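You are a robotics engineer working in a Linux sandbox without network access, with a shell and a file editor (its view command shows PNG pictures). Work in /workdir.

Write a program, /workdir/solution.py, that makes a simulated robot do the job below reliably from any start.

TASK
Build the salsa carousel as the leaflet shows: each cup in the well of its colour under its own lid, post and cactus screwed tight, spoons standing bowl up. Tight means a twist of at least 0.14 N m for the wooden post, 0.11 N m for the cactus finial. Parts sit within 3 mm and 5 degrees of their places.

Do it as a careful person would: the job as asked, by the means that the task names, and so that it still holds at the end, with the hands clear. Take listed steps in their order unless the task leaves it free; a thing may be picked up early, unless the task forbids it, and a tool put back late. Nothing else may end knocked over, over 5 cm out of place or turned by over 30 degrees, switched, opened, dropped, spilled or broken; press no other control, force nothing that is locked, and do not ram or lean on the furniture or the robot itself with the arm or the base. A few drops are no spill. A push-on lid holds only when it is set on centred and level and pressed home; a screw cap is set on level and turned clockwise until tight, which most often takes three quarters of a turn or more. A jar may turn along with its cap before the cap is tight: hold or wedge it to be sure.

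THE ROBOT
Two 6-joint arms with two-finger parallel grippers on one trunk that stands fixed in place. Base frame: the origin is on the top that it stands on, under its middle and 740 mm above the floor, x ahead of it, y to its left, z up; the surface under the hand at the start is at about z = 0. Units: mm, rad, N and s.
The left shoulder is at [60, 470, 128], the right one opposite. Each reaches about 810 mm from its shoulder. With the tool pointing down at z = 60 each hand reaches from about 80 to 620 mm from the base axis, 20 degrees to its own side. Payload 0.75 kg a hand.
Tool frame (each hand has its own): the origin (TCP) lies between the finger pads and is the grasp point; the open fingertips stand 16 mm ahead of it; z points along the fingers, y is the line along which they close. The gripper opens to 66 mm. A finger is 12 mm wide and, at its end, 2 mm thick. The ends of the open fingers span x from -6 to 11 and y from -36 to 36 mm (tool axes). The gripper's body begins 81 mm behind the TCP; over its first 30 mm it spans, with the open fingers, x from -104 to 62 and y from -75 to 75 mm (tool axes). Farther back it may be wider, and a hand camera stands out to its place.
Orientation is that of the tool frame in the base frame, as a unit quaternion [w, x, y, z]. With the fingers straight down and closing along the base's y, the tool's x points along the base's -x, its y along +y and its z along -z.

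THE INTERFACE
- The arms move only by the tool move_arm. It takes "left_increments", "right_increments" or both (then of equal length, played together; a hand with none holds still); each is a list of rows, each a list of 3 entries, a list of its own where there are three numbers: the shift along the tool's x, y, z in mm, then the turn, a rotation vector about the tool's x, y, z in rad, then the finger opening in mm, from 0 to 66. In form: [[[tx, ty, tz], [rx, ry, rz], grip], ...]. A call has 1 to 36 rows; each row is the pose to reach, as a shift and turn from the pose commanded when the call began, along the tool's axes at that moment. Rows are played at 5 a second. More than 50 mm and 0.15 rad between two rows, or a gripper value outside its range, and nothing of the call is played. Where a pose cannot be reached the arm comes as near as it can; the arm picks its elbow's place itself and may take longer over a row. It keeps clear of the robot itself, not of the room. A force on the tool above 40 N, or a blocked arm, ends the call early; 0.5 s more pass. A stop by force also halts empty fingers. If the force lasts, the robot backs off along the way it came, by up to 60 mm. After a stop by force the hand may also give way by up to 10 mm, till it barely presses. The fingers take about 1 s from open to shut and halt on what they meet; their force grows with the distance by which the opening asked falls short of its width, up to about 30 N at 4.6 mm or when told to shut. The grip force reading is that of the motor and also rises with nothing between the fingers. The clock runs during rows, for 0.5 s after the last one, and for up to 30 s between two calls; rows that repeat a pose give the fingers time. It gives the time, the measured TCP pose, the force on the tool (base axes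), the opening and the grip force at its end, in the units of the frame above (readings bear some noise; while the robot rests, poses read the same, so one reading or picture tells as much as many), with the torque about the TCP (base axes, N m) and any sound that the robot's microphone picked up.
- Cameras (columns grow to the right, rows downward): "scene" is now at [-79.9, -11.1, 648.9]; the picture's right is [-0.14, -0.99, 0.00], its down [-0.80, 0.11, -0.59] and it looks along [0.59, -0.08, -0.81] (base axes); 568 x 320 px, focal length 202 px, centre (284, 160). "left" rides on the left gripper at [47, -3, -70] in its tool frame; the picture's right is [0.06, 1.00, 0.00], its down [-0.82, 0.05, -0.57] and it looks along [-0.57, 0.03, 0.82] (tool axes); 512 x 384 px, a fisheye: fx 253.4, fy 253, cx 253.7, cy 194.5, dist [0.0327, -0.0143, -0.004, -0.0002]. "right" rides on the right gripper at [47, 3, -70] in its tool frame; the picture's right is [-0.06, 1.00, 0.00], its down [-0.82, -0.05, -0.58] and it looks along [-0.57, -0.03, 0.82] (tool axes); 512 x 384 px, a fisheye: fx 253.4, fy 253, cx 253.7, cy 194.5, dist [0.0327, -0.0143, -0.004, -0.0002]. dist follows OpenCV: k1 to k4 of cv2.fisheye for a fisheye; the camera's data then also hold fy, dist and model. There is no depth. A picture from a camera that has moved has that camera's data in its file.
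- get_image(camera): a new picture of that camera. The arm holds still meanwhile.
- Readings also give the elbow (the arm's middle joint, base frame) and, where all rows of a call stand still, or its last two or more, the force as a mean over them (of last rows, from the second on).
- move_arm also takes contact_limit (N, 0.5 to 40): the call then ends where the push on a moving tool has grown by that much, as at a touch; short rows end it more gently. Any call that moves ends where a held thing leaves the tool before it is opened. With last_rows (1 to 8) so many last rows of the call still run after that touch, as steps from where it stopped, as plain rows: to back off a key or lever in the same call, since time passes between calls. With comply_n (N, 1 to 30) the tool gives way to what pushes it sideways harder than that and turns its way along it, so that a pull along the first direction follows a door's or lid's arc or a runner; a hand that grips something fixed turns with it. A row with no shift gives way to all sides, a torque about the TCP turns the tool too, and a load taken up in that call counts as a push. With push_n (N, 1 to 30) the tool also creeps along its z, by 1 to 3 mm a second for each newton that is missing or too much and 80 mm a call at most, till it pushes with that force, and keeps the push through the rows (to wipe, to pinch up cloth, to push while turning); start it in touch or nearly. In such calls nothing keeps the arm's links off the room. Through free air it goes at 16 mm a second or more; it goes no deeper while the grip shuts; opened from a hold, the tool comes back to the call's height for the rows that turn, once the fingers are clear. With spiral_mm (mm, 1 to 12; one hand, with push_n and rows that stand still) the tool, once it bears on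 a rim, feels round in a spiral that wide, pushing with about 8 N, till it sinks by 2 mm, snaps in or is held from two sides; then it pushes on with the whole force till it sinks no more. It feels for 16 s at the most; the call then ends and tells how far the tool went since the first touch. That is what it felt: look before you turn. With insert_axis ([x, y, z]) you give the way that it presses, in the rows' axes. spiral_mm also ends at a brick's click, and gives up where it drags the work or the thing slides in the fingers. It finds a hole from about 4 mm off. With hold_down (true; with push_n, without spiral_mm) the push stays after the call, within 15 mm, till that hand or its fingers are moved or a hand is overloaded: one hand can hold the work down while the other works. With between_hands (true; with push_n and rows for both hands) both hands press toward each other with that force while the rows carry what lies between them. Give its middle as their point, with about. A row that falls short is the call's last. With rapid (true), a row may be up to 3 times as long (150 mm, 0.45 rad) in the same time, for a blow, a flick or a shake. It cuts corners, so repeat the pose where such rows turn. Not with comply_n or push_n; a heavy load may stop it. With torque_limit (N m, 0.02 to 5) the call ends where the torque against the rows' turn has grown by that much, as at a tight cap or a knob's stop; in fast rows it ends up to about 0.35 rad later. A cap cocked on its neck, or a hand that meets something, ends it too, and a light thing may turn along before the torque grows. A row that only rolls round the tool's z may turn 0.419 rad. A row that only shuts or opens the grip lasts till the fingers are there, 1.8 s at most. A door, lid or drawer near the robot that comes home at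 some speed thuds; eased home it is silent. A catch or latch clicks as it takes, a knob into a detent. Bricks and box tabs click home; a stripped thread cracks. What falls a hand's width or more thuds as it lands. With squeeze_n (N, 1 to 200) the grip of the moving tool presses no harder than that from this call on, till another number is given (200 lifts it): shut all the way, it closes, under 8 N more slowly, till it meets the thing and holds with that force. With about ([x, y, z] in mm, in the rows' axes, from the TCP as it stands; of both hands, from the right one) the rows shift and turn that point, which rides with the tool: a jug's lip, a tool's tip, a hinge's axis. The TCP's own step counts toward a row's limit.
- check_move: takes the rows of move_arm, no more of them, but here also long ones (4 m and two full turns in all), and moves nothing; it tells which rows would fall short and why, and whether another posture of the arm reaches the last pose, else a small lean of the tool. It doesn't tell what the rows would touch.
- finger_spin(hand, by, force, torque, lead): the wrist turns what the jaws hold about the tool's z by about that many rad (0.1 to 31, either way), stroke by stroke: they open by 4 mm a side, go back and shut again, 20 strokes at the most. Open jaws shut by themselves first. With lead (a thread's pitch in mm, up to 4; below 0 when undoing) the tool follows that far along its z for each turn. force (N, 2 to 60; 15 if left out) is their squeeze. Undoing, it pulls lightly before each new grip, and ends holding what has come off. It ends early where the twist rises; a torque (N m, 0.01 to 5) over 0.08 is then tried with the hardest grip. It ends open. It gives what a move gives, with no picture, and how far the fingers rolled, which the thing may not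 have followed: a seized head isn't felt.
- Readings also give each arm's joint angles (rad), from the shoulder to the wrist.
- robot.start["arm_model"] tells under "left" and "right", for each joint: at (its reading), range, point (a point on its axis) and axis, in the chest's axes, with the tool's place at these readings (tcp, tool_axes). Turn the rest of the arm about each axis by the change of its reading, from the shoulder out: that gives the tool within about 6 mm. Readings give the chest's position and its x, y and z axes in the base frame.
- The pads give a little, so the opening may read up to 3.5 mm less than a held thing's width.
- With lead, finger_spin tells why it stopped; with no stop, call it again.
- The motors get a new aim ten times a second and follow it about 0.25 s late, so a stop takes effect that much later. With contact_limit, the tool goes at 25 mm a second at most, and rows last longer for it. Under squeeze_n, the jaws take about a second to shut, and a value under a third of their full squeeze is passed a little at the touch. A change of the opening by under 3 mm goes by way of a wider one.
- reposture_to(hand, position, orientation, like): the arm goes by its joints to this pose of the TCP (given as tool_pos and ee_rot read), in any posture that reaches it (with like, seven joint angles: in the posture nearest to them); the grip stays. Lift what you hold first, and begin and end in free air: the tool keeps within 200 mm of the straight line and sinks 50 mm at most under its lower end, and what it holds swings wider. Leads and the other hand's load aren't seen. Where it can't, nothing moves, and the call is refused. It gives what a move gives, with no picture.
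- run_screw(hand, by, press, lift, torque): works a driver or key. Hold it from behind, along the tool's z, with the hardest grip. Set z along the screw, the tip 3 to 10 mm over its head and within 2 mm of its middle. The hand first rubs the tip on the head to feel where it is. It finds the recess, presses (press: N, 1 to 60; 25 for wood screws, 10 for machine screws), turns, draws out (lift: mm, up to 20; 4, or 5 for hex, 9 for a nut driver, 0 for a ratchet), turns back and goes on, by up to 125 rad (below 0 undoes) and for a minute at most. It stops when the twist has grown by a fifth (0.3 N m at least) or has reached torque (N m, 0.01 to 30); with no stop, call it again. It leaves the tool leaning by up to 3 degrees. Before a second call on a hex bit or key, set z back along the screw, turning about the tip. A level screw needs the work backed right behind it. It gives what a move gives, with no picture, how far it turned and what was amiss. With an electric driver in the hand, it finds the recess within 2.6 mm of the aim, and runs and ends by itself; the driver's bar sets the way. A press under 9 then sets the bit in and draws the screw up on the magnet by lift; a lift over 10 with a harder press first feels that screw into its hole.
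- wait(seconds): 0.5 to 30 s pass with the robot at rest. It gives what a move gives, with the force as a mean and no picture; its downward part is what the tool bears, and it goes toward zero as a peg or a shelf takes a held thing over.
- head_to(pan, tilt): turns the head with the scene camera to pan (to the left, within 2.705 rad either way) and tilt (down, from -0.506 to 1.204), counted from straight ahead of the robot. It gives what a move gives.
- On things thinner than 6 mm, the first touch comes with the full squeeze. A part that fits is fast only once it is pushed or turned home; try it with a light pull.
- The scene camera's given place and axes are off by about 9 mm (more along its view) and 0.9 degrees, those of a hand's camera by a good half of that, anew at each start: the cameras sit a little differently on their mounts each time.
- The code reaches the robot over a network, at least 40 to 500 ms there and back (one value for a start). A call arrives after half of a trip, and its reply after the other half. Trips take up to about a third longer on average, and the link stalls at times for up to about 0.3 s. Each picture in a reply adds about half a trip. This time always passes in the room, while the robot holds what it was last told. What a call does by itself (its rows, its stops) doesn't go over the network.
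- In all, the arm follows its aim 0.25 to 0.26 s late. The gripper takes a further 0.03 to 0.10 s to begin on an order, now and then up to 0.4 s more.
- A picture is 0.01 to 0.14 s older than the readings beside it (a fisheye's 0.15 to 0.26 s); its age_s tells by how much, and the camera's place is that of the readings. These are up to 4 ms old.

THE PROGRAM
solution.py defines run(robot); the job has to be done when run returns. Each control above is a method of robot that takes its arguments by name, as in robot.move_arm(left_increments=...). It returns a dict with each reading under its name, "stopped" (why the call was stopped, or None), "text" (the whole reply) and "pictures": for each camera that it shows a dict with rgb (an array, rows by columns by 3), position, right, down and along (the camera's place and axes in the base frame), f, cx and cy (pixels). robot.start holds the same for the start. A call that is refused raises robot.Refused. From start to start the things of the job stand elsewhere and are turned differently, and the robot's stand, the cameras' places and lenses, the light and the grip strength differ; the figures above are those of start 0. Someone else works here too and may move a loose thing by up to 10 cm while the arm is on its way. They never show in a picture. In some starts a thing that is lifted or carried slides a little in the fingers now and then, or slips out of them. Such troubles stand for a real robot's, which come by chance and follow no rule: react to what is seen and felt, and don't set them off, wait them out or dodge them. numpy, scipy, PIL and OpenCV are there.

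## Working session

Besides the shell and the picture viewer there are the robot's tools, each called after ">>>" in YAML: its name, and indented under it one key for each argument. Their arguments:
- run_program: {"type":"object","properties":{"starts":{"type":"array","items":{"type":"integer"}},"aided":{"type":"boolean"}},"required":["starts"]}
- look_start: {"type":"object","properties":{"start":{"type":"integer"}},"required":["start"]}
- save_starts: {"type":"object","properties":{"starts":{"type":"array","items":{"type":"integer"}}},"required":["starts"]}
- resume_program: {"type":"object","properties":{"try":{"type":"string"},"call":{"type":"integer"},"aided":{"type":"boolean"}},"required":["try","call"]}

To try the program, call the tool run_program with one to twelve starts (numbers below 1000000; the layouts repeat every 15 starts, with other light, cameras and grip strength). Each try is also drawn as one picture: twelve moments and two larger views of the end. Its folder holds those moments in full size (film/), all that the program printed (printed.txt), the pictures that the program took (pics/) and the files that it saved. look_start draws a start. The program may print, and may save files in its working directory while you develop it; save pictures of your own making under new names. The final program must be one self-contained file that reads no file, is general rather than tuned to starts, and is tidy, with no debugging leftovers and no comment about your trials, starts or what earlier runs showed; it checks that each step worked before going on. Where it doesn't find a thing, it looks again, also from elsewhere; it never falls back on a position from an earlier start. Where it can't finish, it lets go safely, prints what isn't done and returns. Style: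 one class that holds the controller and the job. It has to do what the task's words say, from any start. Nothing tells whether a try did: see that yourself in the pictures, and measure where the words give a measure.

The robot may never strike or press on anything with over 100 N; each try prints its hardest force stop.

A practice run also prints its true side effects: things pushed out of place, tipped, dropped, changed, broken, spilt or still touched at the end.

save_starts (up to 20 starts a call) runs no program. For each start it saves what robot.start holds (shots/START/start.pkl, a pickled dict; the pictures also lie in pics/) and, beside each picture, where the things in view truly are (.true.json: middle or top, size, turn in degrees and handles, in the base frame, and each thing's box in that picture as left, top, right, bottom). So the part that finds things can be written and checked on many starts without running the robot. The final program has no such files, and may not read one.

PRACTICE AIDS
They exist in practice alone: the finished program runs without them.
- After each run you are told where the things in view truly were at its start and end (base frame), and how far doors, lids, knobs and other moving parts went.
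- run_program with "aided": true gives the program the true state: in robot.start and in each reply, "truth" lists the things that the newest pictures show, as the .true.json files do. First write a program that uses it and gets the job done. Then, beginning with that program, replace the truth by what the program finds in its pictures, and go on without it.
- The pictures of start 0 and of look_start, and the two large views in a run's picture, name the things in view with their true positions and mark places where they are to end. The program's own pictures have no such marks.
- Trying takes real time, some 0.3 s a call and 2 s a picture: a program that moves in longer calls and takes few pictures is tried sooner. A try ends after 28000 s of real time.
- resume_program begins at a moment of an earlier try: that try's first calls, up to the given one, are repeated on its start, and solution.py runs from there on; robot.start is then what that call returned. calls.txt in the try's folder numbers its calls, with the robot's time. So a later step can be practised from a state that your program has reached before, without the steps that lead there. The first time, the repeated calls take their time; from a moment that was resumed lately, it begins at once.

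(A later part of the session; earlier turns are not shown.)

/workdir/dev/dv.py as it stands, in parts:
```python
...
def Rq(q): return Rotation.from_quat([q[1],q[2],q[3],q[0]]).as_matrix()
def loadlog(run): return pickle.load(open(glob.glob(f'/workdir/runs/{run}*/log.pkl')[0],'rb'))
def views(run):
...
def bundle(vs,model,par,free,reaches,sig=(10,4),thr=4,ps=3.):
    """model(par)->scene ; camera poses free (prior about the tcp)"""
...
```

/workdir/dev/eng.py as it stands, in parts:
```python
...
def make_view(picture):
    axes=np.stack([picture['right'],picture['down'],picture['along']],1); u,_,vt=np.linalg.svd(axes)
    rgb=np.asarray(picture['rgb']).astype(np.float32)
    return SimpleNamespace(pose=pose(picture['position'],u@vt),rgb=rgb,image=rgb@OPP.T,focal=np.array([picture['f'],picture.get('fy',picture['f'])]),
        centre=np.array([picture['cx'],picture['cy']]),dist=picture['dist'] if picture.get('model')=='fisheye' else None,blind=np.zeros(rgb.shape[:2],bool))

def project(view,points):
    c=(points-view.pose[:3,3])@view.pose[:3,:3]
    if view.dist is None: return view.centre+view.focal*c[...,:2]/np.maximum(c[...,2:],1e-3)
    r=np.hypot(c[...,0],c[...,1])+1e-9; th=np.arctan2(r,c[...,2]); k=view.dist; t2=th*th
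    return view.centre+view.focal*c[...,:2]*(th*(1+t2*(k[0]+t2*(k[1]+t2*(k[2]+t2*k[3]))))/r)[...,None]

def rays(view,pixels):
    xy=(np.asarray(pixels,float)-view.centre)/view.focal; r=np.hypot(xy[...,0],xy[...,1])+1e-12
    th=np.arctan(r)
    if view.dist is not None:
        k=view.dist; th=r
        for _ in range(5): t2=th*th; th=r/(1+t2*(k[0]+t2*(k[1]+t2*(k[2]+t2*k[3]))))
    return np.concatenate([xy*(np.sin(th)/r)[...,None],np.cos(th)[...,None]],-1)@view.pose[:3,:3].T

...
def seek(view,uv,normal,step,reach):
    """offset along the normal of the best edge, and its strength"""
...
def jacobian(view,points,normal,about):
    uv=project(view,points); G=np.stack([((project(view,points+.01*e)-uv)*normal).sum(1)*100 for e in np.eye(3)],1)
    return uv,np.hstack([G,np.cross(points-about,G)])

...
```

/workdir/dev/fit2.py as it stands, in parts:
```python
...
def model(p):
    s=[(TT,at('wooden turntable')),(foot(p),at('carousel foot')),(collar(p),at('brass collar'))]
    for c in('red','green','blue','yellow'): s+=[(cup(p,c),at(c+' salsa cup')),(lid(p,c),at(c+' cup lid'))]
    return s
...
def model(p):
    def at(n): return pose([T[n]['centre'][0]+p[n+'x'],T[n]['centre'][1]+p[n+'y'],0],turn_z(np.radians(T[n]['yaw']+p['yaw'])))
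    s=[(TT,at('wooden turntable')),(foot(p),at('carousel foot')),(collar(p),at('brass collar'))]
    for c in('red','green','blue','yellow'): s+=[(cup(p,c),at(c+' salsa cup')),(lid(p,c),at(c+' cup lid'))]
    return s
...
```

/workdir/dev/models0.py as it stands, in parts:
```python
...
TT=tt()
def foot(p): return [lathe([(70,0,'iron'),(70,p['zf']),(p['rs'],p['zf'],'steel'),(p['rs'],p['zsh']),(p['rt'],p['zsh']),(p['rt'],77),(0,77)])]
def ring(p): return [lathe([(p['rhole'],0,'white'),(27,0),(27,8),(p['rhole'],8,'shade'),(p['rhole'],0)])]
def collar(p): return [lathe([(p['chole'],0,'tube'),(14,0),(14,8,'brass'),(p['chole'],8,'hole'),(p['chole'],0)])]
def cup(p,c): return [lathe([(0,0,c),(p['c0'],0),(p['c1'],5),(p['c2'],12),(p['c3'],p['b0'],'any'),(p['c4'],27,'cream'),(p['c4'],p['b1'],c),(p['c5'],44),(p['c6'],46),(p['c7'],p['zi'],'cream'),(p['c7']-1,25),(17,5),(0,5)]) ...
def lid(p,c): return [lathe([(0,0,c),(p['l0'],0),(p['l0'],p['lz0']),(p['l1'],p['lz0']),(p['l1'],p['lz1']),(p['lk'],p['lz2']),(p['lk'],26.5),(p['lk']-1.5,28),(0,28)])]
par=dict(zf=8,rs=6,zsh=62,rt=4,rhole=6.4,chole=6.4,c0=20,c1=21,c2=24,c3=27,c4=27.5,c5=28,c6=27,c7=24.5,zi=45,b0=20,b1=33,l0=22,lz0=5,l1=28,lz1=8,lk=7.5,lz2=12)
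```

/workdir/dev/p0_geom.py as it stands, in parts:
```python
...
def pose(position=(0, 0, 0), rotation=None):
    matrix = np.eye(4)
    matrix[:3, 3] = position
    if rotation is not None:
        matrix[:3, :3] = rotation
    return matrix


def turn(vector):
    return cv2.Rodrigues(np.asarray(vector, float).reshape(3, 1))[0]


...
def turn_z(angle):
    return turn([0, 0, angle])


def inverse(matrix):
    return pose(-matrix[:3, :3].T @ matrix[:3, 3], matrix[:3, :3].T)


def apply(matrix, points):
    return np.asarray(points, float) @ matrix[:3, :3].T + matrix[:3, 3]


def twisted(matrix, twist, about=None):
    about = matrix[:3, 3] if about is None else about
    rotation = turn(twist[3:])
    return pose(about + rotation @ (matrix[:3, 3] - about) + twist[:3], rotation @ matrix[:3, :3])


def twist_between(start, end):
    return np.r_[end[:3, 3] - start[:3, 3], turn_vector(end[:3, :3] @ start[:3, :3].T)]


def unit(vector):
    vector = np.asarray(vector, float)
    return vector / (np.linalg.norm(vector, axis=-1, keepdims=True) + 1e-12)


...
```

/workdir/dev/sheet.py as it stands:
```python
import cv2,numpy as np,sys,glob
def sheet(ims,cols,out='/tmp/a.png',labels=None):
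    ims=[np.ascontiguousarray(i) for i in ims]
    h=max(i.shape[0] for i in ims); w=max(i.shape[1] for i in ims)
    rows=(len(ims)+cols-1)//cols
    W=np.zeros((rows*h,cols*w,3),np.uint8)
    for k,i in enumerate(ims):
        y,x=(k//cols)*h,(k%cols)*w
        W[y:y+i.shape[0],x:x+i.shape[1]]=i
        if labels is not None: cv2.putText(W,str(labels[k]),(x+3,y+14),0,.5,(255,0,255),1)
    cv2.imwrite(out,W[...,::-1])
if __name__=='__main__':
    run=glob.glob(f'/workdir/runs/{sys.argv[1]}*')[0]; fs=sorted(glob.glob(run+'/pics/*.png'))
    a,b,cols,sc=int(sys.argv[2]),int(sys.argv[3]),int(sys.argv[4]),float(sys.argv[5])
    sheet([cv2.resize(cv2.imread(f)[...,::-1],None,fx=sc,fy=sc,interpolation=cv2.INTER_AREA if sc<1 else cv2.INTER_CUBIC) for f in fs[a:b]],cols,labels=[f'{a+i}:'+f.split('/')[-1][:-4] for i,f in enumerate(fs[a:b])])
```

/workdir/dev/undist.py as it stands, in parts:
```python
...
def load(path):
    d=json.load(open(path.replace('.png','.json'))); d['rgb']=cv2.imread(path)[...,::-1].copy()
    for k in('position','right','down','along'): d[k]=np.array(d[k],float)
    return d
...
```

View /tmp/a.png

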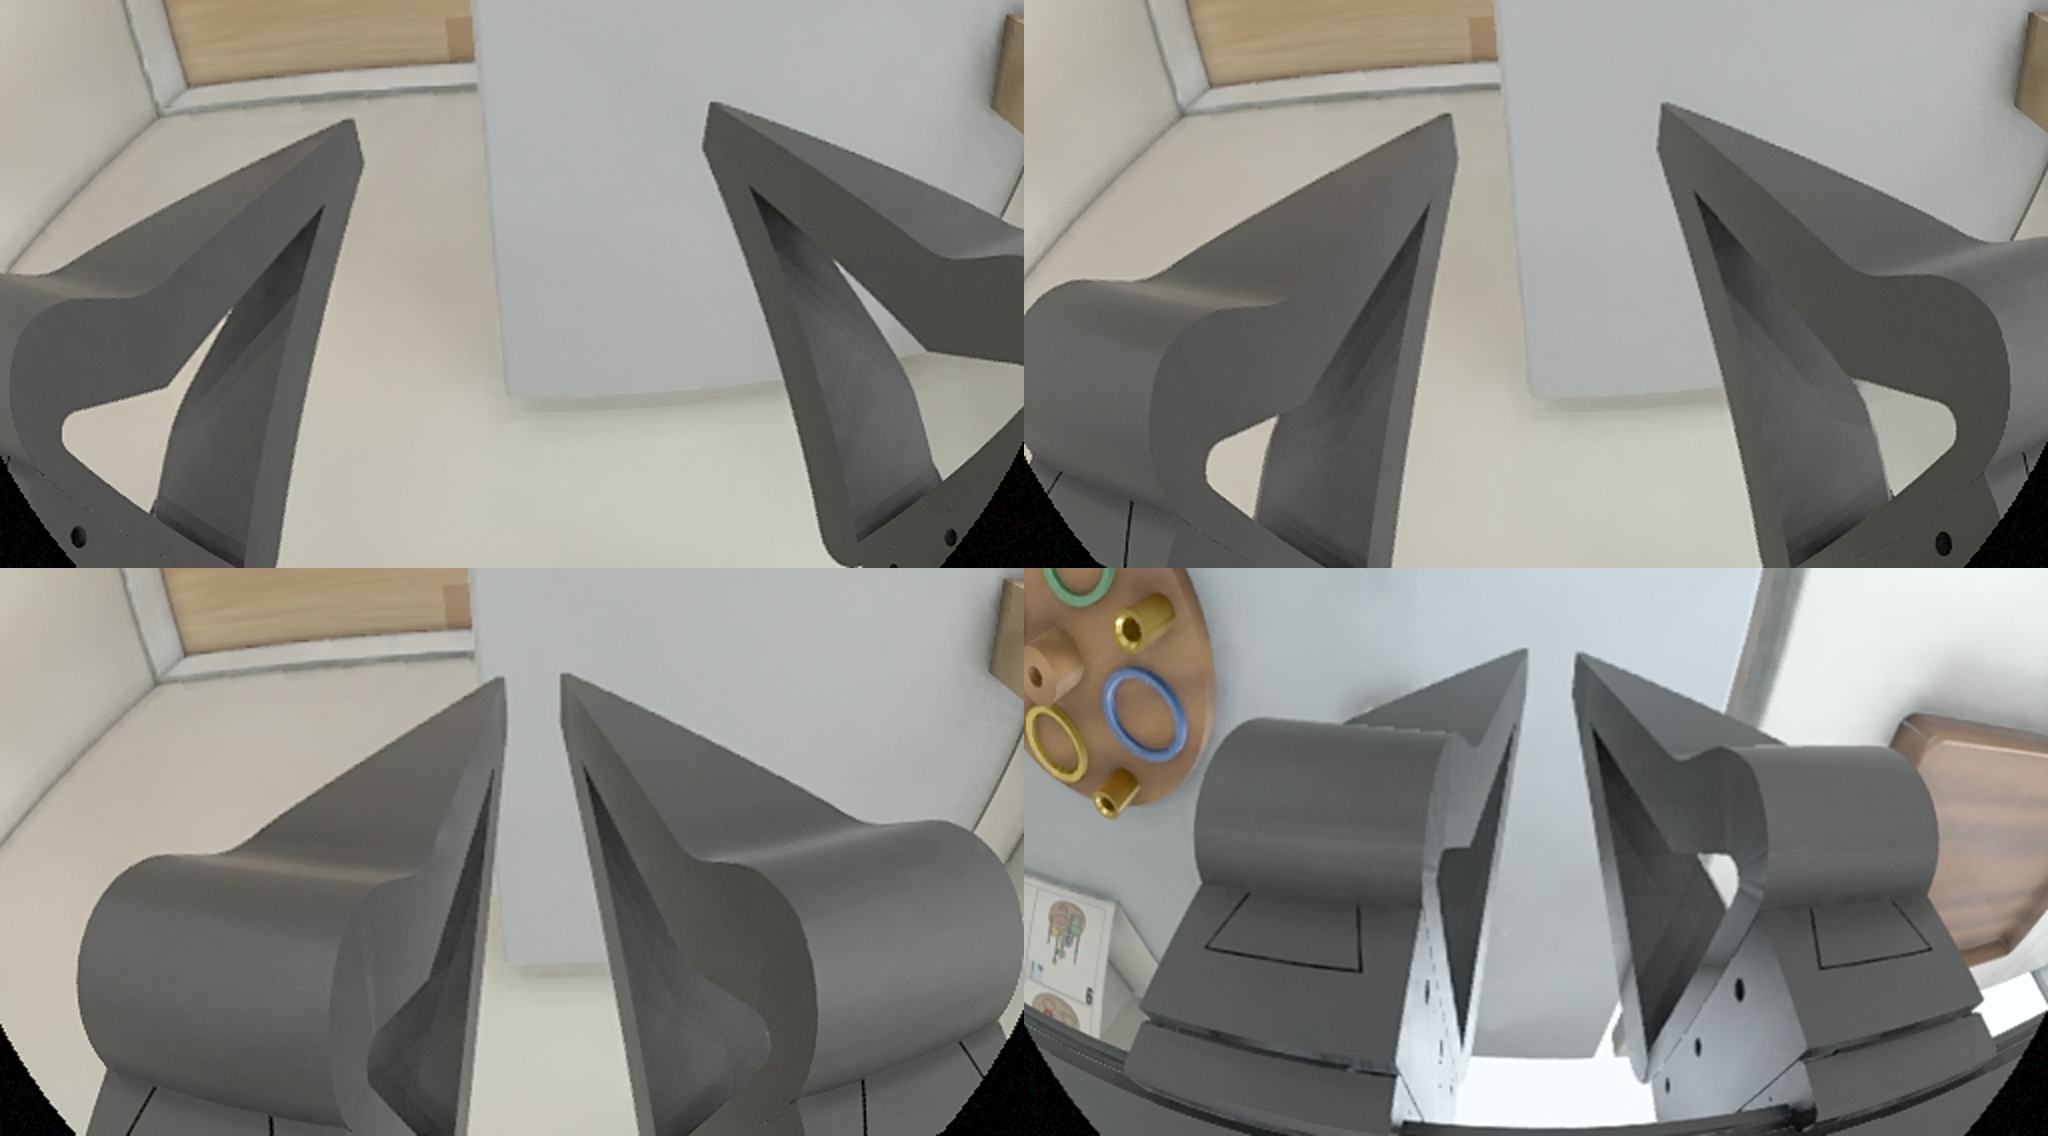

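```bash
cd /workdir/dev; cat > mot.py <<'EOF'
from dv import *
import sys
L=loadlog(sys.argv[1]); st=L[0][1]; am=st['arm_model']; IX=[0,1,3,4,5,6]
def fk(h,q):
    a=am[h]; T=np.eye(4); ax=[];pt=[]
    for k,i in enumerate(IX):
        w=unit(a['axis'][i]); p=np.array(a['point'][i])+st['chest position']; ax.append(T[:3,:3]@w); pt.append(apply(T,p))
        R=turn(w*(q[k]-a['at'][i])); T=T@pose(p-R@p,R)
    u,_,vt=np.linalg.svd(np.array(a['tool_axes']).T)
    T=T@pose(np.array(a['tcp'])+st['chest position'],u@vt); ax=np.array(ax)
    return T,np.vstack([np.cross(ax,T[:3,3]-np.array(pt)).T,ax.T])
def ik(h,T,q):
    for _ in range(6):
        F,J=fk(h,q); q=q+np.linalg.solve(J,twist_between(F,T))
    return q
if __name__=='__main__':
  import matplotlib
EOF
python3 -c "import matplotlib" ; sed -i '$ d' mot.py; cat >> mot.py <<'EOF'
  prev={}
  n=0
  for e in L:
    if e[0] in('move','hold'):
        _,h,p,R,o=e; q=np.array(o[h+'_joint angles'])[IX]; T=pose(o[h+'_tool_pos'],Rq(o[h+'_ee_rot'])); qm=ik(h,T,q); qc=ik(h,pose(p,R),q)
        if h in prev and h==sys.argv[2]:
            n+=1
            if int(sys.argv[3])<=n<int(sys.argv[4]): print(n,e[0],'dcmd',np.round((qc-prev[h][0])*1000).astype(int),'dq',np.round((qm-prev[h][1])*1000,0).astype(int),'err',np.round((qm-qc)*1000).astype(int),np.array(o[h+'_force']))
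        prev[h]=(qc,qm)
EOF
python3 mot.py 005 right 1 12; python3 mot.py 005 right 19 62
```

```text
1 move dcmd [  115     7   330    -1  -338 -1980] dq [  111   -13   334    -4  -330 -1972] err [ -4 -10  -4   2   2   7] [0.7 0.6 4.7]
2 hold dcmd [0 0 0 0 0 0] dq [ 2  1  0 -1  1  0] err [-2 -8 -4  1  2  7] [ 0.2 -1.   3.5]
3 move dcmd [   0    0    0    1    1 1047] dq [  -1    1    1    3   -2 1029] err [ -3  -8  -3   4   0 -11] [ 0.9 -0.3  1.6]
4 hold dcmd [0 0 0 0 0 0] dq [ 0  0  1  0 -1  0] err [ -3  -8  -2   4  -1 -11] [ 0.4 -0.4  1.8]
5 move dcmd [   0    0    0    1    0 1047] dq [   1    0    1    0   -1 1050] err [-2 -8 -1  4 -2 -9] [0.9 0.2 1.7]
6 hold dcmd [0 0 0 0 0 0] dq [-1  1  1  1 -1 -2] err [ -3  -7   0   5  -3 -10] [-0.5  0.6  2. ]
7 move dcmd [   0    0    0    0   -1 1047] dq [   0    1    0    1   -1 1044] err [ -3  -6   0   5  -3 -13] [-0.7 -1.3  1.7]
8 hold dcmd [0 0 0 0 0 0] dq [ 0  0  1  0 -1  0] err [ -2  -6   0   5  -3 -13] [-1.4 -0.6  1.2]
9 move dcmd [  0   0   0   0  -1 873] dq [  0  -1   1  -1  -1 881] err [-2 -6  1  5 -3 -5] [1.3 1.  1.5]
10 hold dcmd [0 0 0 0 0 0] dq [ 0  0 -1  0  1  0] err [-2 -7  0  5 -2 -5] [1.  1.1 1.8]
11 move dcmd [    0     0     0     0     1 -1920] dq [    0     3     0     1     2 -1913] err [-2 -4  1  6 -2  2] [-2.  -0.3 -1.5]
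19 hold dcmd [0 0 0 0 0 0] dq [0 0 0 0 0 0] err [-4 -1 11 20 -4 -4] [-0.3 -0.4 -1.3]
20 move dcmd [1162   89 -361    0  272  202] dq [1167   82 -362  -20  277  211] err [ 1 -7 10  0  1  5] [-4.9 -8.7 -4. ]
21 hold dcmd [0 0 0 0 0 0] dq [ 1 -2  2 -3 -5  1] err [ 2 -9 12 -3 -4  6] [-0.7 -3.3 -0.1]
22 hold dcmd [0 0 0 0 0 0] dq [-1  0  0  2 -1 -1] err [ 1 -9 12 -1 -5  5] [-1.2 -2.1 -0.6]
23 move dcmd [ -1  15 -32   0  17  -1] dq [  1  12 -27  -2  12  -2] err [  3 -13  17  -3 -10   5] [-5.8 -9.3 -5. ]
24 hold dcmd [0 0 0 0 0 0] dq [ 0  2 -4  0  2  0] err [  3 -11  13  -3  -8   5] [-5.5 -9.2 -4.7]
25 move dcmd [-1 -2 10  0 -8 -1] dq [-1  2 -2  2 -1 -1] err [ 3 -7  1 -1  0  4] [-0.9  0.5  2.2]
26 hold dcmd [0 0 0 0 0 0] dq [0 0 0 0 0 0] err [ 3 -6  1 -1  0  4] [0.  0.7 2.9]
27 move dcmd [-1 -4  3  0  2 -1] dq [ 0 -2  3 -1 -3 -1] err [ 4 -4  1 -3 -5  3] [1.2 4.4 3.3]
28 hold dcmd [0 0 0 0 0 0] dq [0 0 1 0 0 0] err [ 4 -4  2 -3 -5  3] [2.  3.9 3. ]
29 move dcmd [-3 -8 18  0 -9 -3] dq [-1  2 12 -1 -4 -1] err [ 6  6 -4 -3  0  6] [4.1 7.5 4.3]
30 hold dcmd [0 0 0 0 0 0] dq [-2 -1  2  0 -1 -2] err [ 5  5 -2 -3 -1  4] [4.1 8.  3.5]
31 move dcmd [ -5 -14  17   0  -3  -5] dq [-5 -3 15  1 -3 -3] err [ 4 16 -4 -3  0  6] [ 7.4 11.1  3.2]
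32 hold dcmd [0 0 0 0 0 0] dq [0 0 1 0 0 0] err [ 5 15 -4 -3  0  6] [ 6.1 10.9  3. ]
33 move dcmd [ -1 -27  33   0  -6  -1] dq [ -1 -24  28   1  -2  -3] err [ 4 18 -9 -2  4  4] [ 6.4 11.3  3.1]
34 hold dcmd [0 0 0 0 0 0] dq [ 0 -2  3  0 -1  0] err [ 4 16 -6 -2  3  3] [ 6.3 11.   3.4]
35 move dcmd [ 1 -2  6  0 -4  1] dq [ 0 -3  7  0 -4  0] err [ 3 16 -6 -2  3  2] [ 6.7 11.2  3. ]
36 hold dcmd [0 0 0 0 0 0] dq [0 0 0 0 0 2] err [ 3 15 -6 -2  3  4] [ 6.5 12.1  3.7]
37 move dcmd [  3   8  30   0 -37   3] dq [  1   0  29  -2 -37  -1] err [ 1  7 -6 -4  3  1] [4.8 7.9 3.4]
38 hold dcmd [0 0 0 0 0 0] dq [ 0  0  1  0 -1  0] err [ 1  8 -6 -4  3  1] [4.7 6.2 3.4]
39 move dcmd [ -1   9 -20   0  11  -1] dq [ 0  1 -6  0  6  0] err [ 3 -1  8 -4 -2  2] [-3.4 -6.1 -4.7]
40 hold dcmd [0 0 0 0 0 0] dq [ 0 -1  1  1 -2  0] err [ 2 -2  9 -3 -5  2] [-3.1 -5.5 -4.7]
41 move dcmd [-10  24 -54   0  29 -10] dq [ -9  19 -52   0  28  -7] err [ 4 -7 11 -4 -6  5] [-5.8 -9.  -4.1]
42 hold dcmd [0 0 0 0 0 0] dq [ 0  1 -2  0  1  0] err [ 4 -6  9 -4 -5  5] [-5.6 -6.4 -2.4]
43 move dcmd [-10 -38  26   0  12 -10] dq [-10 -16   9   1  13 -10] err [ 4 17 -8 -2 -5  5] [ 6.8 11.2  2.6]
44 hold dcmd [0 0 0 0 0 0] dq [ 0  0  0 -1  3  0] err [ 4 17 -9 -3 -1  6] [ 6.6 10.6  1.4]
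45 move dcmd [ 3  3  1  0 -4  3] dq [ 0 -1  3  0 -2  0] err [ 1 13 -7 -3  1  3] [5.9 9.7 3.1]
46 hold dcmd [0 0 0 0 0 0] dq [0 0 0 0 0 0] err [ 1 12 -7 -3  1  3] [5.3 9.2 3.3]
47 move dcmd [-2  5 -2  0 -4 -2] dq [0 0 0 0 0 0] err [ 3  7 -4 -3  4  4] [3.  4.8 1.5]
48 hold dcmd [0 0 0 0 0 0] dq [0 0 0 0 0 0] err [ 3  7 -4 -3  4  4] [2.5 6.  1.3]
49 move dcmd [ 11  13 -21   0   8  11] dq [ 5  0 -6  0 -1  4] err [-3 -6 10 -3 -5 -3] [-4.1 -7.9 -5.7]
50 hold dcmd [0 0 0 0 0 0] dq [ 0  1 -4  0  3  2] err [-3 -6  7 -3 -2 -1] [-4.4 -8.5 -4.4]
51 move dcmd [ 0 -5 12  0 -7  0] dq [ 0  0 -1  0  0  0] err [-3  0 -6 -3  6 -1] [-1.7 -2.9 -0.8]
52 hold dcmd [0 0 0 0 0 0] dq [0 0 0 0 0 0] err [-3  0 -6 -3  6 -1] [2.8 3.6 2.8]
53 move dcmd [  1  -1 -15   0  16   1] dq [ 0 -1  1  0  5  0] err [-3 -1 10 -2 -5 -2] [-3.1 -5.4 -4.7]
54 hold dcmd [0 0 0 0 0 0] dq [ 1  1 -2  0  2  1] err [-3 -1  8 -2 -4 -1] [-3.3 -5.1 -4.6]
55 move dcmd [  7 -10  21   0 -11   7] dq [ 6  0  9 -1 -6  6] err [-4  9 -4 -3  2 -2] [6.7 8.5 3.4]
56 hold dcmd [0 0 0 0 0 0] dq [ 0  0  1  0 -1  0] err [-3  9 -3 -3  1 -2] [6.1 8.5 3.5]
57 move dcmd [  6 -19  71   0 -52   6] dq [  6 -11  64   0 -49   6] err [ -3  17 -10  -3   4  -2] [ 7.3 11.3  2.2]
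58 hold dcmd [0 0 0 0 0 0] dq [ 0 -1  3  0 -1  0] err [-3 16 -7 -3  2 -2] [ 6.1 10.5  1.9]
59 move dcmd [ -4  36 -40   0   5  -4] dq [  1  10 -22  -2   1   1] err [  1 -10  11  -4  -1   3] [-5.1 -8.8 -2.6]
60 hold dcmd [0 0 0 0 0 0] dq [ 0  1 -2  0  1  0] err [ 1 -9 10 -4  0  3] [-4.8 -7.8 -3.3]
61 move dcmd [  7 -10  -3   0  13   7] dq [ 3  0 -4  1 10  3] err [-3  2  9 -3 -4 -1] [-3.1 -4.5 -4.7]Traceback (most recent call last):
  File "<string>", line 1, in <module>
    import matplotlib
ModuleNotFoundError: No module named 'matplotlib'
```

```bash
cd /workdir/dev; cat > mot2.py <<'EOF'
from mot import *
for h in('left','right'):
  E=[];TAU=[];DQ=[];K=[];Q=[];pq=None
  for e in L:
    if e[0] in('move','hold') and e[1]==h:
        _,h,p,R,o=e; q=np.array(o[h+'_joint angles'])[IX]; T=pose(o[h+'_tool_pos'],Rq(o[h+'_ee_rot'])); qm=ik(h,T,q); qc=ik(h,pose(p,R),q)
        J=fk(h,qm)[1].copy(); J[:3]/=1000; tau=J.T@np.r_[o[h+'_force'],o[h+'_wrist_torque']]
        E.append(qm-qc); TAU.append(tau); DQ.append(qm-(qm if pq is None else pq)); pq=qm; K.append(e[0]); Q.append(qm)
  E,TAU,DQ,Q=map(np.array,(E,TAU,DQ,Q))
  s=slice(-80,-1) if sys.argv[1]=='005' else slice(0,None)
  for j in range(6):
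    A=np.c_[E[s,j],np.ones(len(E[s]))]; c=np.linalg.lstsq(A,TAU[s,j],rcond=None)[0]
    up=DQ[s,j]>.008; dn=DQ[s,j]<-.008
    print(h,j,'k',c.round(2),'rms',(TAU[s,j]-A@c).std().round(3),'tau up/dn',np.round([TAU[s,j][up].mean(),TAU[s,j][up].std(),TAU[s,j][dn].mean(),TAU[s,j][dn].std()],3) if up.any() and dn.any() else '', 'err',np.round(1000*np.array([E[s,j][up].mean(),E[s,j][up].std(),E[s,j][dn].mean(),E[s,j][dn].std()]),1) if up.any() and dn.any() else '')
  if sys.argv[1]=='004' and h=='left':
    for j in (1,2):
      print(j,sorted([(round(float(np.sin(q[1])*306+300*np.sin(q[1]+q[2]+.0))),int(np.sign(d[j])),round(float(t[j]),2),round(float(e[j])*1000)) for q,d,t,e in zip(Q,DQ,TAU,E) if abs(d[j])>.03]))
EOF
python3 mot2.py 005; python3 mot2.py 004
```

```text
left 0 k [40.02  0.04] rms 0.212 tau up/dn [-0.1   0.21  0.03  0.1 ] err [-3.1  0.7  1.9  1.3]
left 1 k [-20.15   0.63] rms 0.566 tau up/dn [0.7  0.22 0.28 0.62] err [ 4.9  1.6 32.   1.2]
left 2 k [330.3   0.2] rms 0.847 tau up/dn [-3.09  0.49  3.01  0.37] err [-9.3  3.1  8.6  2.7]
left 3 k [-8.67 -0.1 ] rms 0.116 tau up/dn  err 
left 4 k [-240.54    0.42] rms 1.191 tau up/dn [ 1.11  0.93 -1.75  0.46] err [-1.   1.9  7.9  2.2]
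left 5 k [ 2.04 -0.02] rms 0.019 tau up/dn [-0.02  0.01  0.02  0.01] err [ 2.4  1.5 10.4  0.6]
right 0 k [38.04 -0.05] rms 0.217 tau up/dn [-0.07  0.25  0.03  0.27] err [0.8 1.  5.  1.9]
right 1 k [-16.23   0.2 ] rms 0.829 tau up/dn [ 0.57  0.49 -0.29  0.28] err [-9.5  2.1 15.7  1.6]
right 2 k [335.83  -0.57] rms 0.902 tau up/dn [-3.    0.67  2.81  0.66] err [-7.   2.   9.8  2.4]
right 3 k [12.06  0.05] rms 0.127 tau up/dn  err 
right 4 k [-209.27   -0.3 ] rms 1.493 tau up/dn [ 0.28  1.8  -1.51  0.9 ] err [-3.9  1.2  4.3  1.4]
right 5 k [ 4.55 -0.01] rms 0.019 tau up/dn [-0.03  0.01  0.01  0.01] err [0.3 1.  7.1 1.1]
left 0 k [0.03 0.03] rms 0.19 tau up/dn [0.   0.21 0.15 0.12] err [-0.6  2.7 -0.3  3.4]
left 1 k [5.64 0.15] rms 0.714 tau up/dn [0.12 0.94 0.14 0.44] err [-11.1   2.9   6.    5.2]
left 2 k [181.42  -0.78] rms 1.474 tau up/dn [-1.96  1.06  2.57  0.64] err [-3.1  5.  13.9  6.3]
left 3 k [-1.47  0.03] rms 0.096 tau up/dn [0.09 0.07 0.01 0.07] err [10.4 15.8  9.2 11.8]
left 4 k [-56.34  -0.1 ] rms 1.335 tau up/dn [ 1.06  1.13 -0.31  1.23] err [-7.6  4.4  5.   5.8]
left 5 k [1.24 0.01] rms 0.022 tau up/dn [0.01 0.03 0.   0.03] err [-3.2  6.4 -2.9 14.3]
1 [(100, -1, -0.19, 4), (124, -1, -0.26, 5), (153, -1, -0.38, -1), (161, -1, -0.27, -2), (161, 1, -0.73, -7), (167, 1, 0.72, -13), (169, 1, 0.84, -8), (200, -1, 0.34, 6), (201, 1, -1.01, -11), (205, 1, 0.66, -12), (210, 1, -0.77, -13), (213, -1, 0.03, 7), (273, 1, 0.33, -14), (279, -1, 1.16, 8), (287, -1, 0.57, 6), (303, 1, -1.63, -13), (307, 1, 0.41, -16), (337, 1, 0.88, -5), (338, -1, -0.07, 2), (355, 1, 0.31, -13), (359, -1, 0.01, 19), (387, -1, 0.11, 9), (415, 1, 0.76, -8), (422, 1, 1.0, -14), (454, 1, 1.36, -9)]
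2 [(100, 1, -2.01, -1), (124, 1, -1.94, -7), (149, -1, 1.74, 11), (153, 1, -2.76, -4), (161, 1, -1.23, -10), (167, -1, 2.67, 13), (169, -1, 2.56, 8), (200, 1, -2.12, -7), (201, 1, -1.11, -7), (205, -1, 2.48, 7), (210, 1, -1.22, -3), (213, 1, -2.52, 3), (273, -1, 2.42, 12), (275, -1, 2.39, 21), (279, -1, 1.08, 17), (287, 1, -2.73, -4), (303, 1, -1.56, -1), (307, -1, 2.15, 27), (315, 1, -2.74, -5), (337, -1, 3.17, 7), (338, 1, -3.07, 9), (355, -1, 2.67, 13), (359, 1, -3.21, -12), (387, 1, -3.28, -7), (415, -1, 3.2, 6), (422, -1, 3.31, 23), (424, 1, -1.34, -4), (454, -1, 3.52, 15)]
right 0 k [40.45 -0.06] rms 0.301 tau up/dn [ 0.03  0.43 -0.04  0.3 ] err [-1.5  2.6  2.3  2.4]
right 1 k [19.87  0.12] rms 0.838 tau up/dn [-0.01  1.01  0.33  0.25] err [-12.    2.3   7.7  11.3]
right 2 k [181.02  -0.22] rms 1.048 tau up/dn [-1.59  0.99  2.96  0.41] err [-6.   4.7 15.1  4.7]
right 3 k [-11.42  -0.11] rms 0.119 tau up/dn [-0.1   0.17 -0.04  0.1 ] err [-8.9  8.5 -0.9  7.2]
right 4 k [-113.52    0.01] rms 1.024 tau up/dn [ 1.64  0.35 -0.43  1.09] err [-10.6   6.1   4.2   3.3]
right 5 k [-0.52  0.01] rms 0.036 tau up/dn [-0.    0.05  0.01  0.03] err [-2.3  3.9  5.1  5.8]
```

```bash
cd /workdir/dev; cat > mot2.py <<'EOF'
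from mot import *
for h in('left','right'):
  E=[];T1=[];T2=[];T3=[]
  for e in L:
    if e[0] in('move','hold') and e[1]==h:
        _,h,p,R,o=e; q=np.array(o[h+'_joint angles'])[IX]; T=pose(o[h+'_tool_pos'],Rq(o[h+'_ee_rot'])); qm=ik(h,T,q); qc=ik(h,pose(p,R),q)
        J=fk(h,qm)[1].copy(); J[:3]/=1000; F=np.array(o[h+'_force']); M=np.array(o[h+'_wrist_torque'])
        E.append(qm-qc); T1.append(J[:3].T@F); T2.append(J[3:].T@M); T3.append(J[3:].T@np.cross(.2*T[:3,2],F))
  E,T1,T2,T3=map(np.array,(E,T1,T2,T3))
  s=slice(-80,-1) if sys.argv[1]=='005' else slice(0,None)
  for j in range(6):
    A=np.c_[T1[s,j],T2[s,j],T3[s,j],np.ones(len(E[s]))]; c=np.linalg.solve(A.T@A+1e-3*np.eye(4),A.T@E[s,j]*1000)
    print(h,j,'k',c.round(2),'rms',(E[s,j]*1000-A@c).std().round(2),'of',(E[s,j]*1000).std().round(2))
EOF
python3 mot2.py 005; python3 mot2.py 004
```

```text
left 0 k [  4.   -38.7  -12.85  -0.6 ] rms 2.08 of 2.5
left 1 k [ 5.17  5.25 -6.5  15.21] rms 2.18 of 9.43
left 2 k [ 4.04  1.34 -2.36 -1.18] rms 2.29 of 7.09
left 3 k [ 0.4   7.21 -0.68 -7.56] rms 0.6 of 0.63
left 4 k [ 0.2  13.7  -0.46  3.43] rms 1.61 of 3.7
left 5 k [-3.19 55.21 -7.45  5.99] rms 3.12 of 3.32
right 0 k [  4.72 -59.79 -86.08   1.65] rms 2.28 of 3.22
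right 1 k [ 6.18  2.1  -6.96 -0.82] rms 2.3 of 10.1
right 2 k [ 3.87  4.86 -1.78  1.45] rms 2.49 of 7.6
right 3 k [-2.01  0.43  2.53 -3.15] rms 0.83 of 0.83
right 4 k [-0.17 11.31 -0.04 -0.59] rms 2.0 of 3.62
right 5 k [ 3.06 78.26  1.93  2.58] rms 2.5 of 3.14
left 0 k [  1.98 -36.8   -8.85  -0.06] rms 4.09 of 4.18
left 1 k [ 7.19  7.2  -6.6  -5.25] rms 4.36 of 9.48
left 2 k [ 6.45 -0.21 -5.41  4.02] rms 5.98 of 10.2
left 3 k [ -5.7  -67.96  -8.48   4.66] rms 10.02 of 10.63
left 4 k [-1.89 26.86  0.6  -0.91] rms 5.67 of 7.74
left 5 k [ 10.29 180.79  12.28  -3.33] rms 8.75 of 10.0
right 0 k [  9.46  16.77 -12.48   2.26] rms 2.18 of 3.17
right 1 k [ 8.1   1.35 -9.15 -2.74] rms 3.34 of 12.87
right 2 k [4.22 8.78 0.63 0.85] rms 5.11 of 11.49
right 3 k [-25.79   6.87 -24.41  -6.68] rms 4.99 of 7.68
right 4 k [ 0.11 16.25 -2.94 -0.93] rms 4.86 of 7.54
right 5 k [-23.58 -15.47 -14.29   3.32] rms 6.54 of 6.57
```

```bash
cd /workdir/dev; cat > p3_kin.py <<'EOF'
# ---------------------------------------------------------------------------------------------
# Arm kinematics. An error vector describes how the true arm differs from the one that is read.

JOINTS = [0, 1, 3, 4, 5, 6]
OFFSETS, SAG, BASE, LINKS, WRIST, DRIFT, MOUNT = (
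    slice(0, 6), slice(6, 9), slice(9, 15), slice(15, 21), slice(21, 27), slice(27, 33), slice(33, 39))
DRIFT_SIGMA = np.r_[[0.4] * 3, [0.002] * 3]
ERROR_SIGMA = np.r_[0.015, 0.02, 0.02, 0.045, 0.045, 0.045, [0.008] * 3, 5, 5, 3, [0.008] * 3, [2.0] * 6,
                    1, 1, 2, [0.005] * 3, DRIFT_SIGMA, [3.5] * 3, [0.01] * 3]
NO_ERROR = np.zeros(len(ERROR_SIGMA))


def rotation_of(columns):
    u, _, vt = np.linalg.svd(np.asarray(columns, float))
    return u @ vt


def make_chain(model, chest):
    points = np.array(model["point"], float)[JOINTS] + chest
    return SimpleNamespace(
        points=points, axes=unit(np.array(model["axis"], float)[JOINTS]), rest=np.array(model["at"])[JOINTS],
        limits=np.array(model["range"])[JOINTS], shoulder=points[1],
        tool=pose(np.array(model["tcp"]) + chest, rotation_of(np.array(model["tool_axes"]).T)))


def forward(chain, joints, error=NO_ERROR):
    """Tool pose, joint points and joint axes at these joint angles."""
    angles = joints - chain.rest + error[OFFSETS]
    upper, fore = joints[1], joints[1] + joints[2]
    angles[[1, 2, 4]] += error[SAG] * [np.sin(upper) + np.sin(fore), np.sin(fore), np.sin(fore + joints[4])]
    rotation = turn(error[BASE][3:])
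    shift = error[BASE][:3] + chain.shoulder - rotation @ chain.shoulder
    points, axes = np.empty((6, 3)), np.empty((6, 3))
    for j in range(6):
        if j in (2, 3):
            shift = shift + rotation @ error[LINKS][3 * j - 6:3 * j - 3]
        points[j], axes[j] = rotation @ chain.points[j] + shift, rotation @ chain.axes[j]
        rotation = rotation @ turn(chain.axes[j] * angles[j])
        shift = points[j] - rotation @ chain.points[j]
    tool = pose(shift, rotation) @ chain.tool @ pose(error[WRIST][:3], turn(error[WRIST][3:]))
    return twisted(tool, error[DRIFT]), points, axes


def arm_jacobian(tool, points, axes):
    return np.vstack([np.cross(axes, tool[:3, 3] - points).T, axes.T])


def solve_joints(chain, target, joints, error=NO_ERROR):
    """Joint angles near the given ones that put the tool at the target, or None."""
    for _ in range(20):
        tool, points, axes = forward(chain, joints, error)
        miss = twist_between(tool, target)
        if np.abs(miss * [1, 1, 1, 300, 300, 300]).max() < 0.02:
            return joints
        step = np.linalg.lstsq(arm_jacobian(tool, points, axes), miss, rcond=None)[0]
        joints = joints + step * min(1.0, 0.4 / np.abs(step).max())
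    return None


def camera_pose(chain, mount, joints, error):
    return forward(chain, joints, error)[0] @ twisted(mount, error[MOUNT])


def camera_jacobian(chain, mount, joints, error):
    """How the hand camera's pose changes with each entry of the error vector."""
    camera = camera_pose(chain, mount, joints, error)
    steps = np.diag(ERROR_SIGMA * 1e-3)
    return np.stack([twist_between(camera, camera_pose(chain, mount, joints, error + step)) / step.max()
                     for step in steps], 1)

EOF
cat > calib.py <<'EOF'
from models0 import *
import json
exec(open('p3_kin.py').read())
par.update(zf=7,rs=6,zsh=62.7,rt=4,c0=21.5,c1=21.5,c2=25.7,c3=27.5,c4=27.6,c5=27.9,c6=27,c7=24,b0=21,b1=37,zi=44.7,l1=27.7,lz0=4.2,lz1=7.4,lk=7,lz2=12)
def truth_scene(s,skip=()):
    T={}
    for c in('scene','left','right'): T.update({t['name']:t for t in json.load(open(f'../shots/{s}/pics/000_{c}.true.json'))['things']})
    def at(n): return pose([*T[n]['centre'][:2],0],turn_z(np.radians(T[n]['yaw'])))
    sc={'tt':(TT,at('wooden turntable')),'foot':(foot(par),at('carousel foot')),'collar':(collar(par),at('brass collar')),'ring':(ring(par),at('glide ring'))}
    for c in('red','green','blue','yellow'): sc[c+'cup']=(cup(par,c),at(c+' salsa cup')); sc[c+'lid']=(lid(par,c),at(c+' cup lid'))
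    return {k:v for k,v in sc.items() if k not in skip}
def calibrate(run,s,skip=(),verbose=True):
    L=loadlog(run); st=L[0][1]; vs=views(run); sc=truth_scene(s,skip); out={}
    for h in('left','right'):
        ch=make_chain(st['arm_model'][h],np.array(st['chest position'])); mount=inverse(pose(st[h+'_tool_pos'],Rq(st[h+'_ee_rot'])))@make_view(st['pictures'][h]).pose
        hv=[v for v in vs if v.h==h]; e=NO_ERROR.copy()
        for v in hv: v.tool=v.pose0@inverse(mount); v.qq=solve_joints(ch,v.tool,v.q[JOINTS])
        use=[v for v in hv if v.w>64]
        for rnd,(reaches,sig) in enumerate((((25,20,12,8,5,3),(10,4)),((8,5,3),(3,1)),((4,3,2),(1,.4)))):
            bundle(use,lambda p:list(sc.values()),{},[],reaches,sig)
            for it in range(4):
                H=np.diag(1/ERROR_SIGMA**2); g=-e/ERROR_SIGMA**2; H[DRIFT,DRIFT]*=1e6; R=[]
                for v in use:
                    J=camera_jacobian(ch,mount,v.qq,e); r=twist_between(camera_pose(ch,mount,v.qq,e),v.pose); w=1/((v.sd*3)**2+DRIFT_SIGMA**2)
                    if it: w=w/(1+(r*r*w).sum()/10)
                    H+=J.T@(J*w[:,None]); g+=J.T@(w*r); R.append(r)
                e=e+np.linalg.solve(H,g)
            for v in hv:
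                v.fitpose=v.pose; v.pose=camera_pose(ch,mount,v.qq,e); v.prior=v.pose@inverse(v.pose0)@v.tool; v.mount0=mount; v.mount=twisted(mount,e[MOUNT])
        S=np.sqrt(np.diag(np.linalg.inv(H)))
        if verbose:
            print(h,'median resid',np.median(np.abs(R),0)*[1,1,1,57,57,57],'max',np.max(np.abs(R),0)*[1,1,1,57,57,57]); print(' off',np.degrees(e[OFFSETS]),'sag',np.degrees(e[SAG]),'base',e[BASE]*[1,1,1,57,57,57],'links',e[LINKS],'wrist',e[WRIST]*[1,1,1,57,57,57]); print(' mount',e[MOUNT]*[1,1,1,57,57,57],S[MOUNT]*[1,1,1,57,57,57])
    return vs
if __name__=='__main__':
    pickle.dump(calibrate('005',1),open('/tmp/v005.pkl','wb'))
    pickle.dump(calibrate('004',0,['ring']),open('/tmp/v004.pkl','wb'))
EOF
time python3 calib.py
```

```text
med 0.251 
med 0.254 
med 0.243 
left median resid [0.12 0.16 0.13 0.07 0.05 0.04] max [0.53 0.52 0.43 0.26 0.19 0.09]
 off [ 0.21 -0.03 -0.91 -2.28  1.05  2.03] sag [ 0.16 -0.15  0.02] base [-1.34 -2.32  2.24  0.16 -0.03 -0.06] links [-0.07 -1.04  0.36 -0.97  0.13  0.61] wrist [ 0.11 -0.3  -1.13 -0.04  0.12 -0.02]
 mount [ 1.39 -3.63 -3.46 -0.06  0.43 -0.02] [1.05 1.14 2.61 0.27 0.27 0.55]
med 0.324 
med 0.324 
med 0.31 
right median resid [0.17 0.13 0.39 0.04 0.07 0.05] max [0.73 0.24 0.44 0.34 0.26 0.25]
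 off [ 0.22  0.37  0.48 -1.9  -0.15 -0.16] sag [0.03 0.07 0.  ] base [ 1.02  0.79 -0.71 -0.08 -0.16  0.06] links [-0.21 -0.04 -0.26 -0.03  0.18 -0.29] wrist [ 0.13 -0.32  0.31  0.01 -0.15 -0.  ]
 mount [ 1.62 -3.9   0.95  0.16 -0.51  0.08] [1.04 1.13 3.21 0.27 0.27 0.55]
med 0.287 
med 0.288 
med 0.281 
left median resid [0.37 0.24 0.23 0.06 0.06 0.05] max [0.98 1.4  0.86 0.3  0.42 0.36]
 off [-0.41  0.46 -0.01  2.3   1.1  -0.41] sag [-0.06 -0.1   0.05] base [ 4.9   2.86  0.24 -0.26 -0.04  0.11] links [ 0.22 -0.12 -0.14 -0.51  0.87 -0.27] wrist [-0.05  0.04 -1.27  0.12  0.01  0.  ]
 mount [-0.61  0.54 -3.88  0.44 -0.06  0.01] [1.02 1.1  1.92 0.26 0.26 0.55]
med 0.343 
med 0.343 
med 0.319 
right median resid [0.29 0.15 0.29 0.06 0.12 0.03] max [0.5  0.6  0.53 0.14 0.3  0.15]
 off [-0.58  0.29 -0.88  2.37 -1.2   1.21] sag [-0.21 -0.01 -0.06] base [-6.4  -1.57 -2.59  0.01  0.28 -0.17] links [-0.65  0.52 -1.57 -1.89 -1.04  0.08] wrist [-0.32  0.11  1.46 -0.12 -0.01  0.01]
 mount [-3.97  1.3   4.48 -0.54 -0.06  0.03] [1.11 1.18 1.99 0.27 0.29 0.55]
real	1m32.611s
user	1m29.956s
sys	0m2.202s
```

```bash
cd /workdir/dev; cat > fing.py <<'EOF'
from dv import *
import copy
v5=pickle.load(open('/tmp/v005.pkl','rb')); v4=pickle.load(open('/tmp/v004.pkl','rb'))
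def loc(v):
    u=copy.copy(v); u.pose=v.mount; u.blind=np.zeros_like(v.blind); return u
r=[loc(v) for v in v5[17:24]]
print([v.w for v in r])
def tri(obs):
    A=np.zeros((3,3));b=np.zeros(3)
    for v,side,(x,y) in obs:
        d=rays(v,[x/2-.25,y/2+100-.25]); o=v.pose[:3,3]-[0,side*v.w/2,0]; d=d*[1,side,1]; o=o*[1,side,1]
        M=np.eye(3)-np.outer(d,d); A+=M; b+=M@o
    return np.linalg.solve(A,b)
a,b,c=r[0],r[2],r[4]
print('A',tri([(a,-1,(354,120)),(a,1,(712,102)),(b,-1,(427,114)),(b,1,(639,103)),(c,-1,(503,110)),(c,1,(563,106))]))
print('B',tri([(a,-1,(363,160)),(a,1,(703,148)),(b,-1,(434,155)),(b,1,(634,148)),(c,-1,(507,152)),(c,1,(561,152))]))
print('D',tri([(a,-1,(55,270)),(b,-1,(126,278)),(c,-1,(228,282))]),tri([(b,1,(946,240)),(c,1,(865,254))]))
def onpad(v,side,x,y):
    d=rays(v,[x/2-.25,y/2+100-.25]); o=v.pose[:3,3]; return o+d*(side*v.w/2-o[1])/d[1]
for n,p in dict(C=(1,822,548),C1=(1,740,260),Cl=(-1,273,565),knee=(-1,150,293),bump1=(-1,80,298),bump2=(-1,30,325),bump3=(-1,10,380),bump4=(-1,25,455),hole=(-1,323,205),hole2=(-1,245,560),hole3=(-1,165,385)).items(): print(n,onpad(a,*p))
print('outer bump',tri([(b,-1,(50,280)),(c,-1,(160,288))]))
EOF
python3 fing.py
```

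```text
[65.9, 52.1, 38.0, 24.0, 10.0, 0.0, 65.4]
A [ 9.1   0.04 11.19]
B [ 0.07 -0.2  11.02]
D [ 18.39  24.62 -38.95] [ 13.41  31.73 -34.78]
C [-12.95  32.95 -59.29]
C1 [ -6.29  32.95 -14.27]
Cl [-12.61 -32.95 -58.34]
knee [ 22.97 -32.95 -45.33]
bump1 [ 28.59 -32.95 -51.47]
bump2 [ 30.83 -32.95 -56.28]
bump3 [ 29.93 -32.95 -60.28]
bump4 [ 26.13 -32.95 -63.66]
hole [  4.23 -32.95  -8.16]
hole2 [ -5.79 -32.95 -59.69]
hole3 [ 16.14 -32.95 -50.13]
outer bump [ 27.14  22.12 -48.58]
```

```bash
cd /workdir/dev; cat > fing2.py <<'EOF'
from dv import *
import copy
v5=pickle.load(open('/tmp/v005.pkl','rb')); v4=pickle.load(open('/tmp/v004.pkl','rb'))
cams=[]
def loc(v):
    u=copy.copy(v); u.blind=np.zeros_like(v.blind); return u
for vs in (v5[10:16],v5[17:23],[v4[i] for i in(0,12,17,22)],[v4[i] for i in(29,33,34,38)]):
    cams.append(dict(m0=vs[0].mount,m=vs[0].mount.copy(),vs=[loc(v) for v in vs],sig=np.r_[.7,.7,3,.003,.003,.01]))
for s in range(2,15):
    st=pickle.load(open(f'../shots/{s}/start.pkl','rb'))
    for h in('left','right'):
        v=make_view(st['pictures'][h]); v.w=st[h+'_gripper_width']; m=inverse(pose(st[h+'_tool_pos'],Rq(st[h+'_ee_rot'])))@v.pose
        cams.append(dict(m0=m,m=m.copy(),vs=[v],sig=np.r_[3.5,3.5,3.5,.008,.008,.008]))
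p=np.array([9,11.,0,11,1.5,-12.5,18.4,24.6,-3.5,0.])
def lines(p):
    xa,za,xb,zb,ya,xc,xd,yd,xm,gap=p
    A,B,A2,C,D,M=map(np.array,([xa,gap,za],[xb,gap,zb],[xa,ya,za],[xc,gap,-55],[xd,yd,-38],[xm,gap,-5]))
    return [(A2,D,.03,.7,16),(M,C,.03,.9,20),(B,M,.1,.9,6),(A,B,.15,.85,5)]
def pts(p,w):
    P=[];T=[];inside=[]
    for side in(-1,1):
        f=lambda a:(a+[0,w/2,0])*[1,side,1]
        for a,b,s0,s1,n in lines(p):
            s=np.linspace(s0,s1,n)[:,None]; P.append(f(a+s*(b-a))); T.append(np.tile(unit(f(b)-f(a)),(n,1))); inside.append(np.tile(f(np.array([5,3,-12.])),(n,1)))
    return np.vstack(P),np.vstack(T),np.vstack(inside)
for it,reach in enumerate((25,25,18,12,8,5,3,3,2,2)):
    nf=len(p); H=np.zeros((nf+6*len(cams),)*2); g=np.zeros(len(H)); H[range(nf),range(nf)]=1/9 if it>2 else 1e4; 
    res=[]
    for ic,c in enumerate(cams):
        ix=np.r_[np.arange(nf),nf+6*ic+np.arange(6)]
        for v in c['vs']:
            v.pose=c['m']; P,T,I=pts(p,v.w); uv=project(v,P); tg=unit(project(v,P+.05*T)-uv); n=np.stack([tg[:,1],-tg[:,0]],1); n*=np.sign(((uv-project(v,I))*n).sum(1))[:,None]
            off,stg=seek(v,uv,n,np.tile([1.,0,0],(len(n),1)),reach); uv,J=jacobian(v,P,n,c['m'][:3,3])
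            Jp=np.stack([(J[:,:3]*(pts(p+.01*e,v.w)[0]-P)).sum(1)/.01 for e in np.eye(nf)],1); J=np.hstack([Jp,-J]); sc=reach/3
            w=np.clip(stg/5-1,0,1)/(1+(off/sc)**2)/(1.5*sc)**2*(v.w>5)
            H[np.ix_(ix,ix)]+=J.T@(J*w[:,None]); g[ix]+=J.T@(w*off); res.append(np.median(abs(off)))
            v.uv=uv
        ix=ix[nf:]; H[ix,ix]+=1/c['sig']**2; g[ix]-=twist_between(c['m0'],c['m'])/c['sig']**2
    x=np.linalg.solve(H,g); p=p+x[:nf]
    for ic,c in enumerate(cams): c['m']=twisted(c['m'],x[nf+6*ic:][:6])
    print(reach,np.median(res).round(2),p)
print(np.sqrt(np.diag(np.linalg.inv(H)))[:nf+12])
D=np.array([twist_between(c['m0'],c['m'])*[1,1,1,57,57,57] for c in cams]); print(D[:4],D[4:].mean(0),D[4:].std(0)); print(np.round(res,2))
ims=[]
for v in (cams[1]['vs'][0],cams[0]['vs'][3],cams[7]['vs'][0],cams[12]['vs'][0]):
    im=cv2.resize(v.rgb.astype(np.uint8),None,fx=2,fy=2)
    for u in v.uv: cv2.circle(im,(int(u[0]*32+8),int(u[1]*32+8)),24,(255,0,255),-1,cv2.LINE_AA,4)
    ims.append(im[200:])
sheet(ims,2)
EOF
python3 fing2.py
```

```text
25 6.79 [  9.   11.   -0.   11.    1.5 -12.5  18.4  24.6  -3.5   0. ]
25 1.82 [  9.   11.   -0.   11.    1.5 -12.5  18.4  24.6  -3.5  -0. ]
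18 1.15 [  9.   11.   -0.   11.    1.5 -12.5  18.4  24.6  -3.5  -0. ]
12 0.9 [  8.66  16.1   -2.05  16.31   0.38 -14.48  19.72  23.65  -5.72   0.79]
8 0.56 [  8.28  17.96  -2.91  18.16  -0.36 -15.6   19.99  22.9   -6.81   1.25]
5 0.34 [  8.12  18.65  -3.28  18.82  -0.58 -16.04  19.93  22.95  -7.28   1.44]
3 0.28 [  7.93  18.91  -3.43  19.07  -0.24 -16.24  19.89  22.96  -7.49   1.53]
3 0.2 [  7.88  19.07  -3.51  19.22  -0.23 -16.37  19.86  23.01  -7.63   1.59]
2 0.19 [  7.74  19.22  -3.6   19.38   0.07 -16.5   19.87  22.92  -7.77   1.65]
2 0.17 [  7.64  19.39  -3.7   19.54   0.17 -16.64  19.89  22.86  -7.91   1.72]
[0.36 0.65 0.36 0.65 0.49 0.37 0.38 0.65 0.37 0.09 0.33 0.24 0.65 0.   0.   0.   0.32 0.2  0.63 0.   0.   0.  ]
[[  0.09  -0.19 -10.75   0.05   0.18   0.46]
 [ -0.25  -0.64   2.37   0.17   0.19  -0.14]
 [  0.65   0.28  -2.55   0.34   0.08  -0.2 ]
 [  0.64   0.07   1.7   -0.4   -0.28  -0.43]] [-1.07  0.69  0.47 -0.16 -0.04  0.02] [3.44 2.65 5.34 0.52 0.38 0.5 ]
[0.24 0.41 0.68 0.73 0.75 1.14 0.22 0.55 0.93 0.77 0.87 1.32 0.12 0.11 0.11 0.12 0.23 0.22 0.12 0.15 0.15 0.17 0.22 0.08 0.17 0.1  0.27 0.08 0.23 0.15 0.34 0.08 0.1  0.21 0.14 0.1  0.21 0.12 0.17
 0.13 0.14 0.1  0.18 0.1  0.12 0.13]
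```

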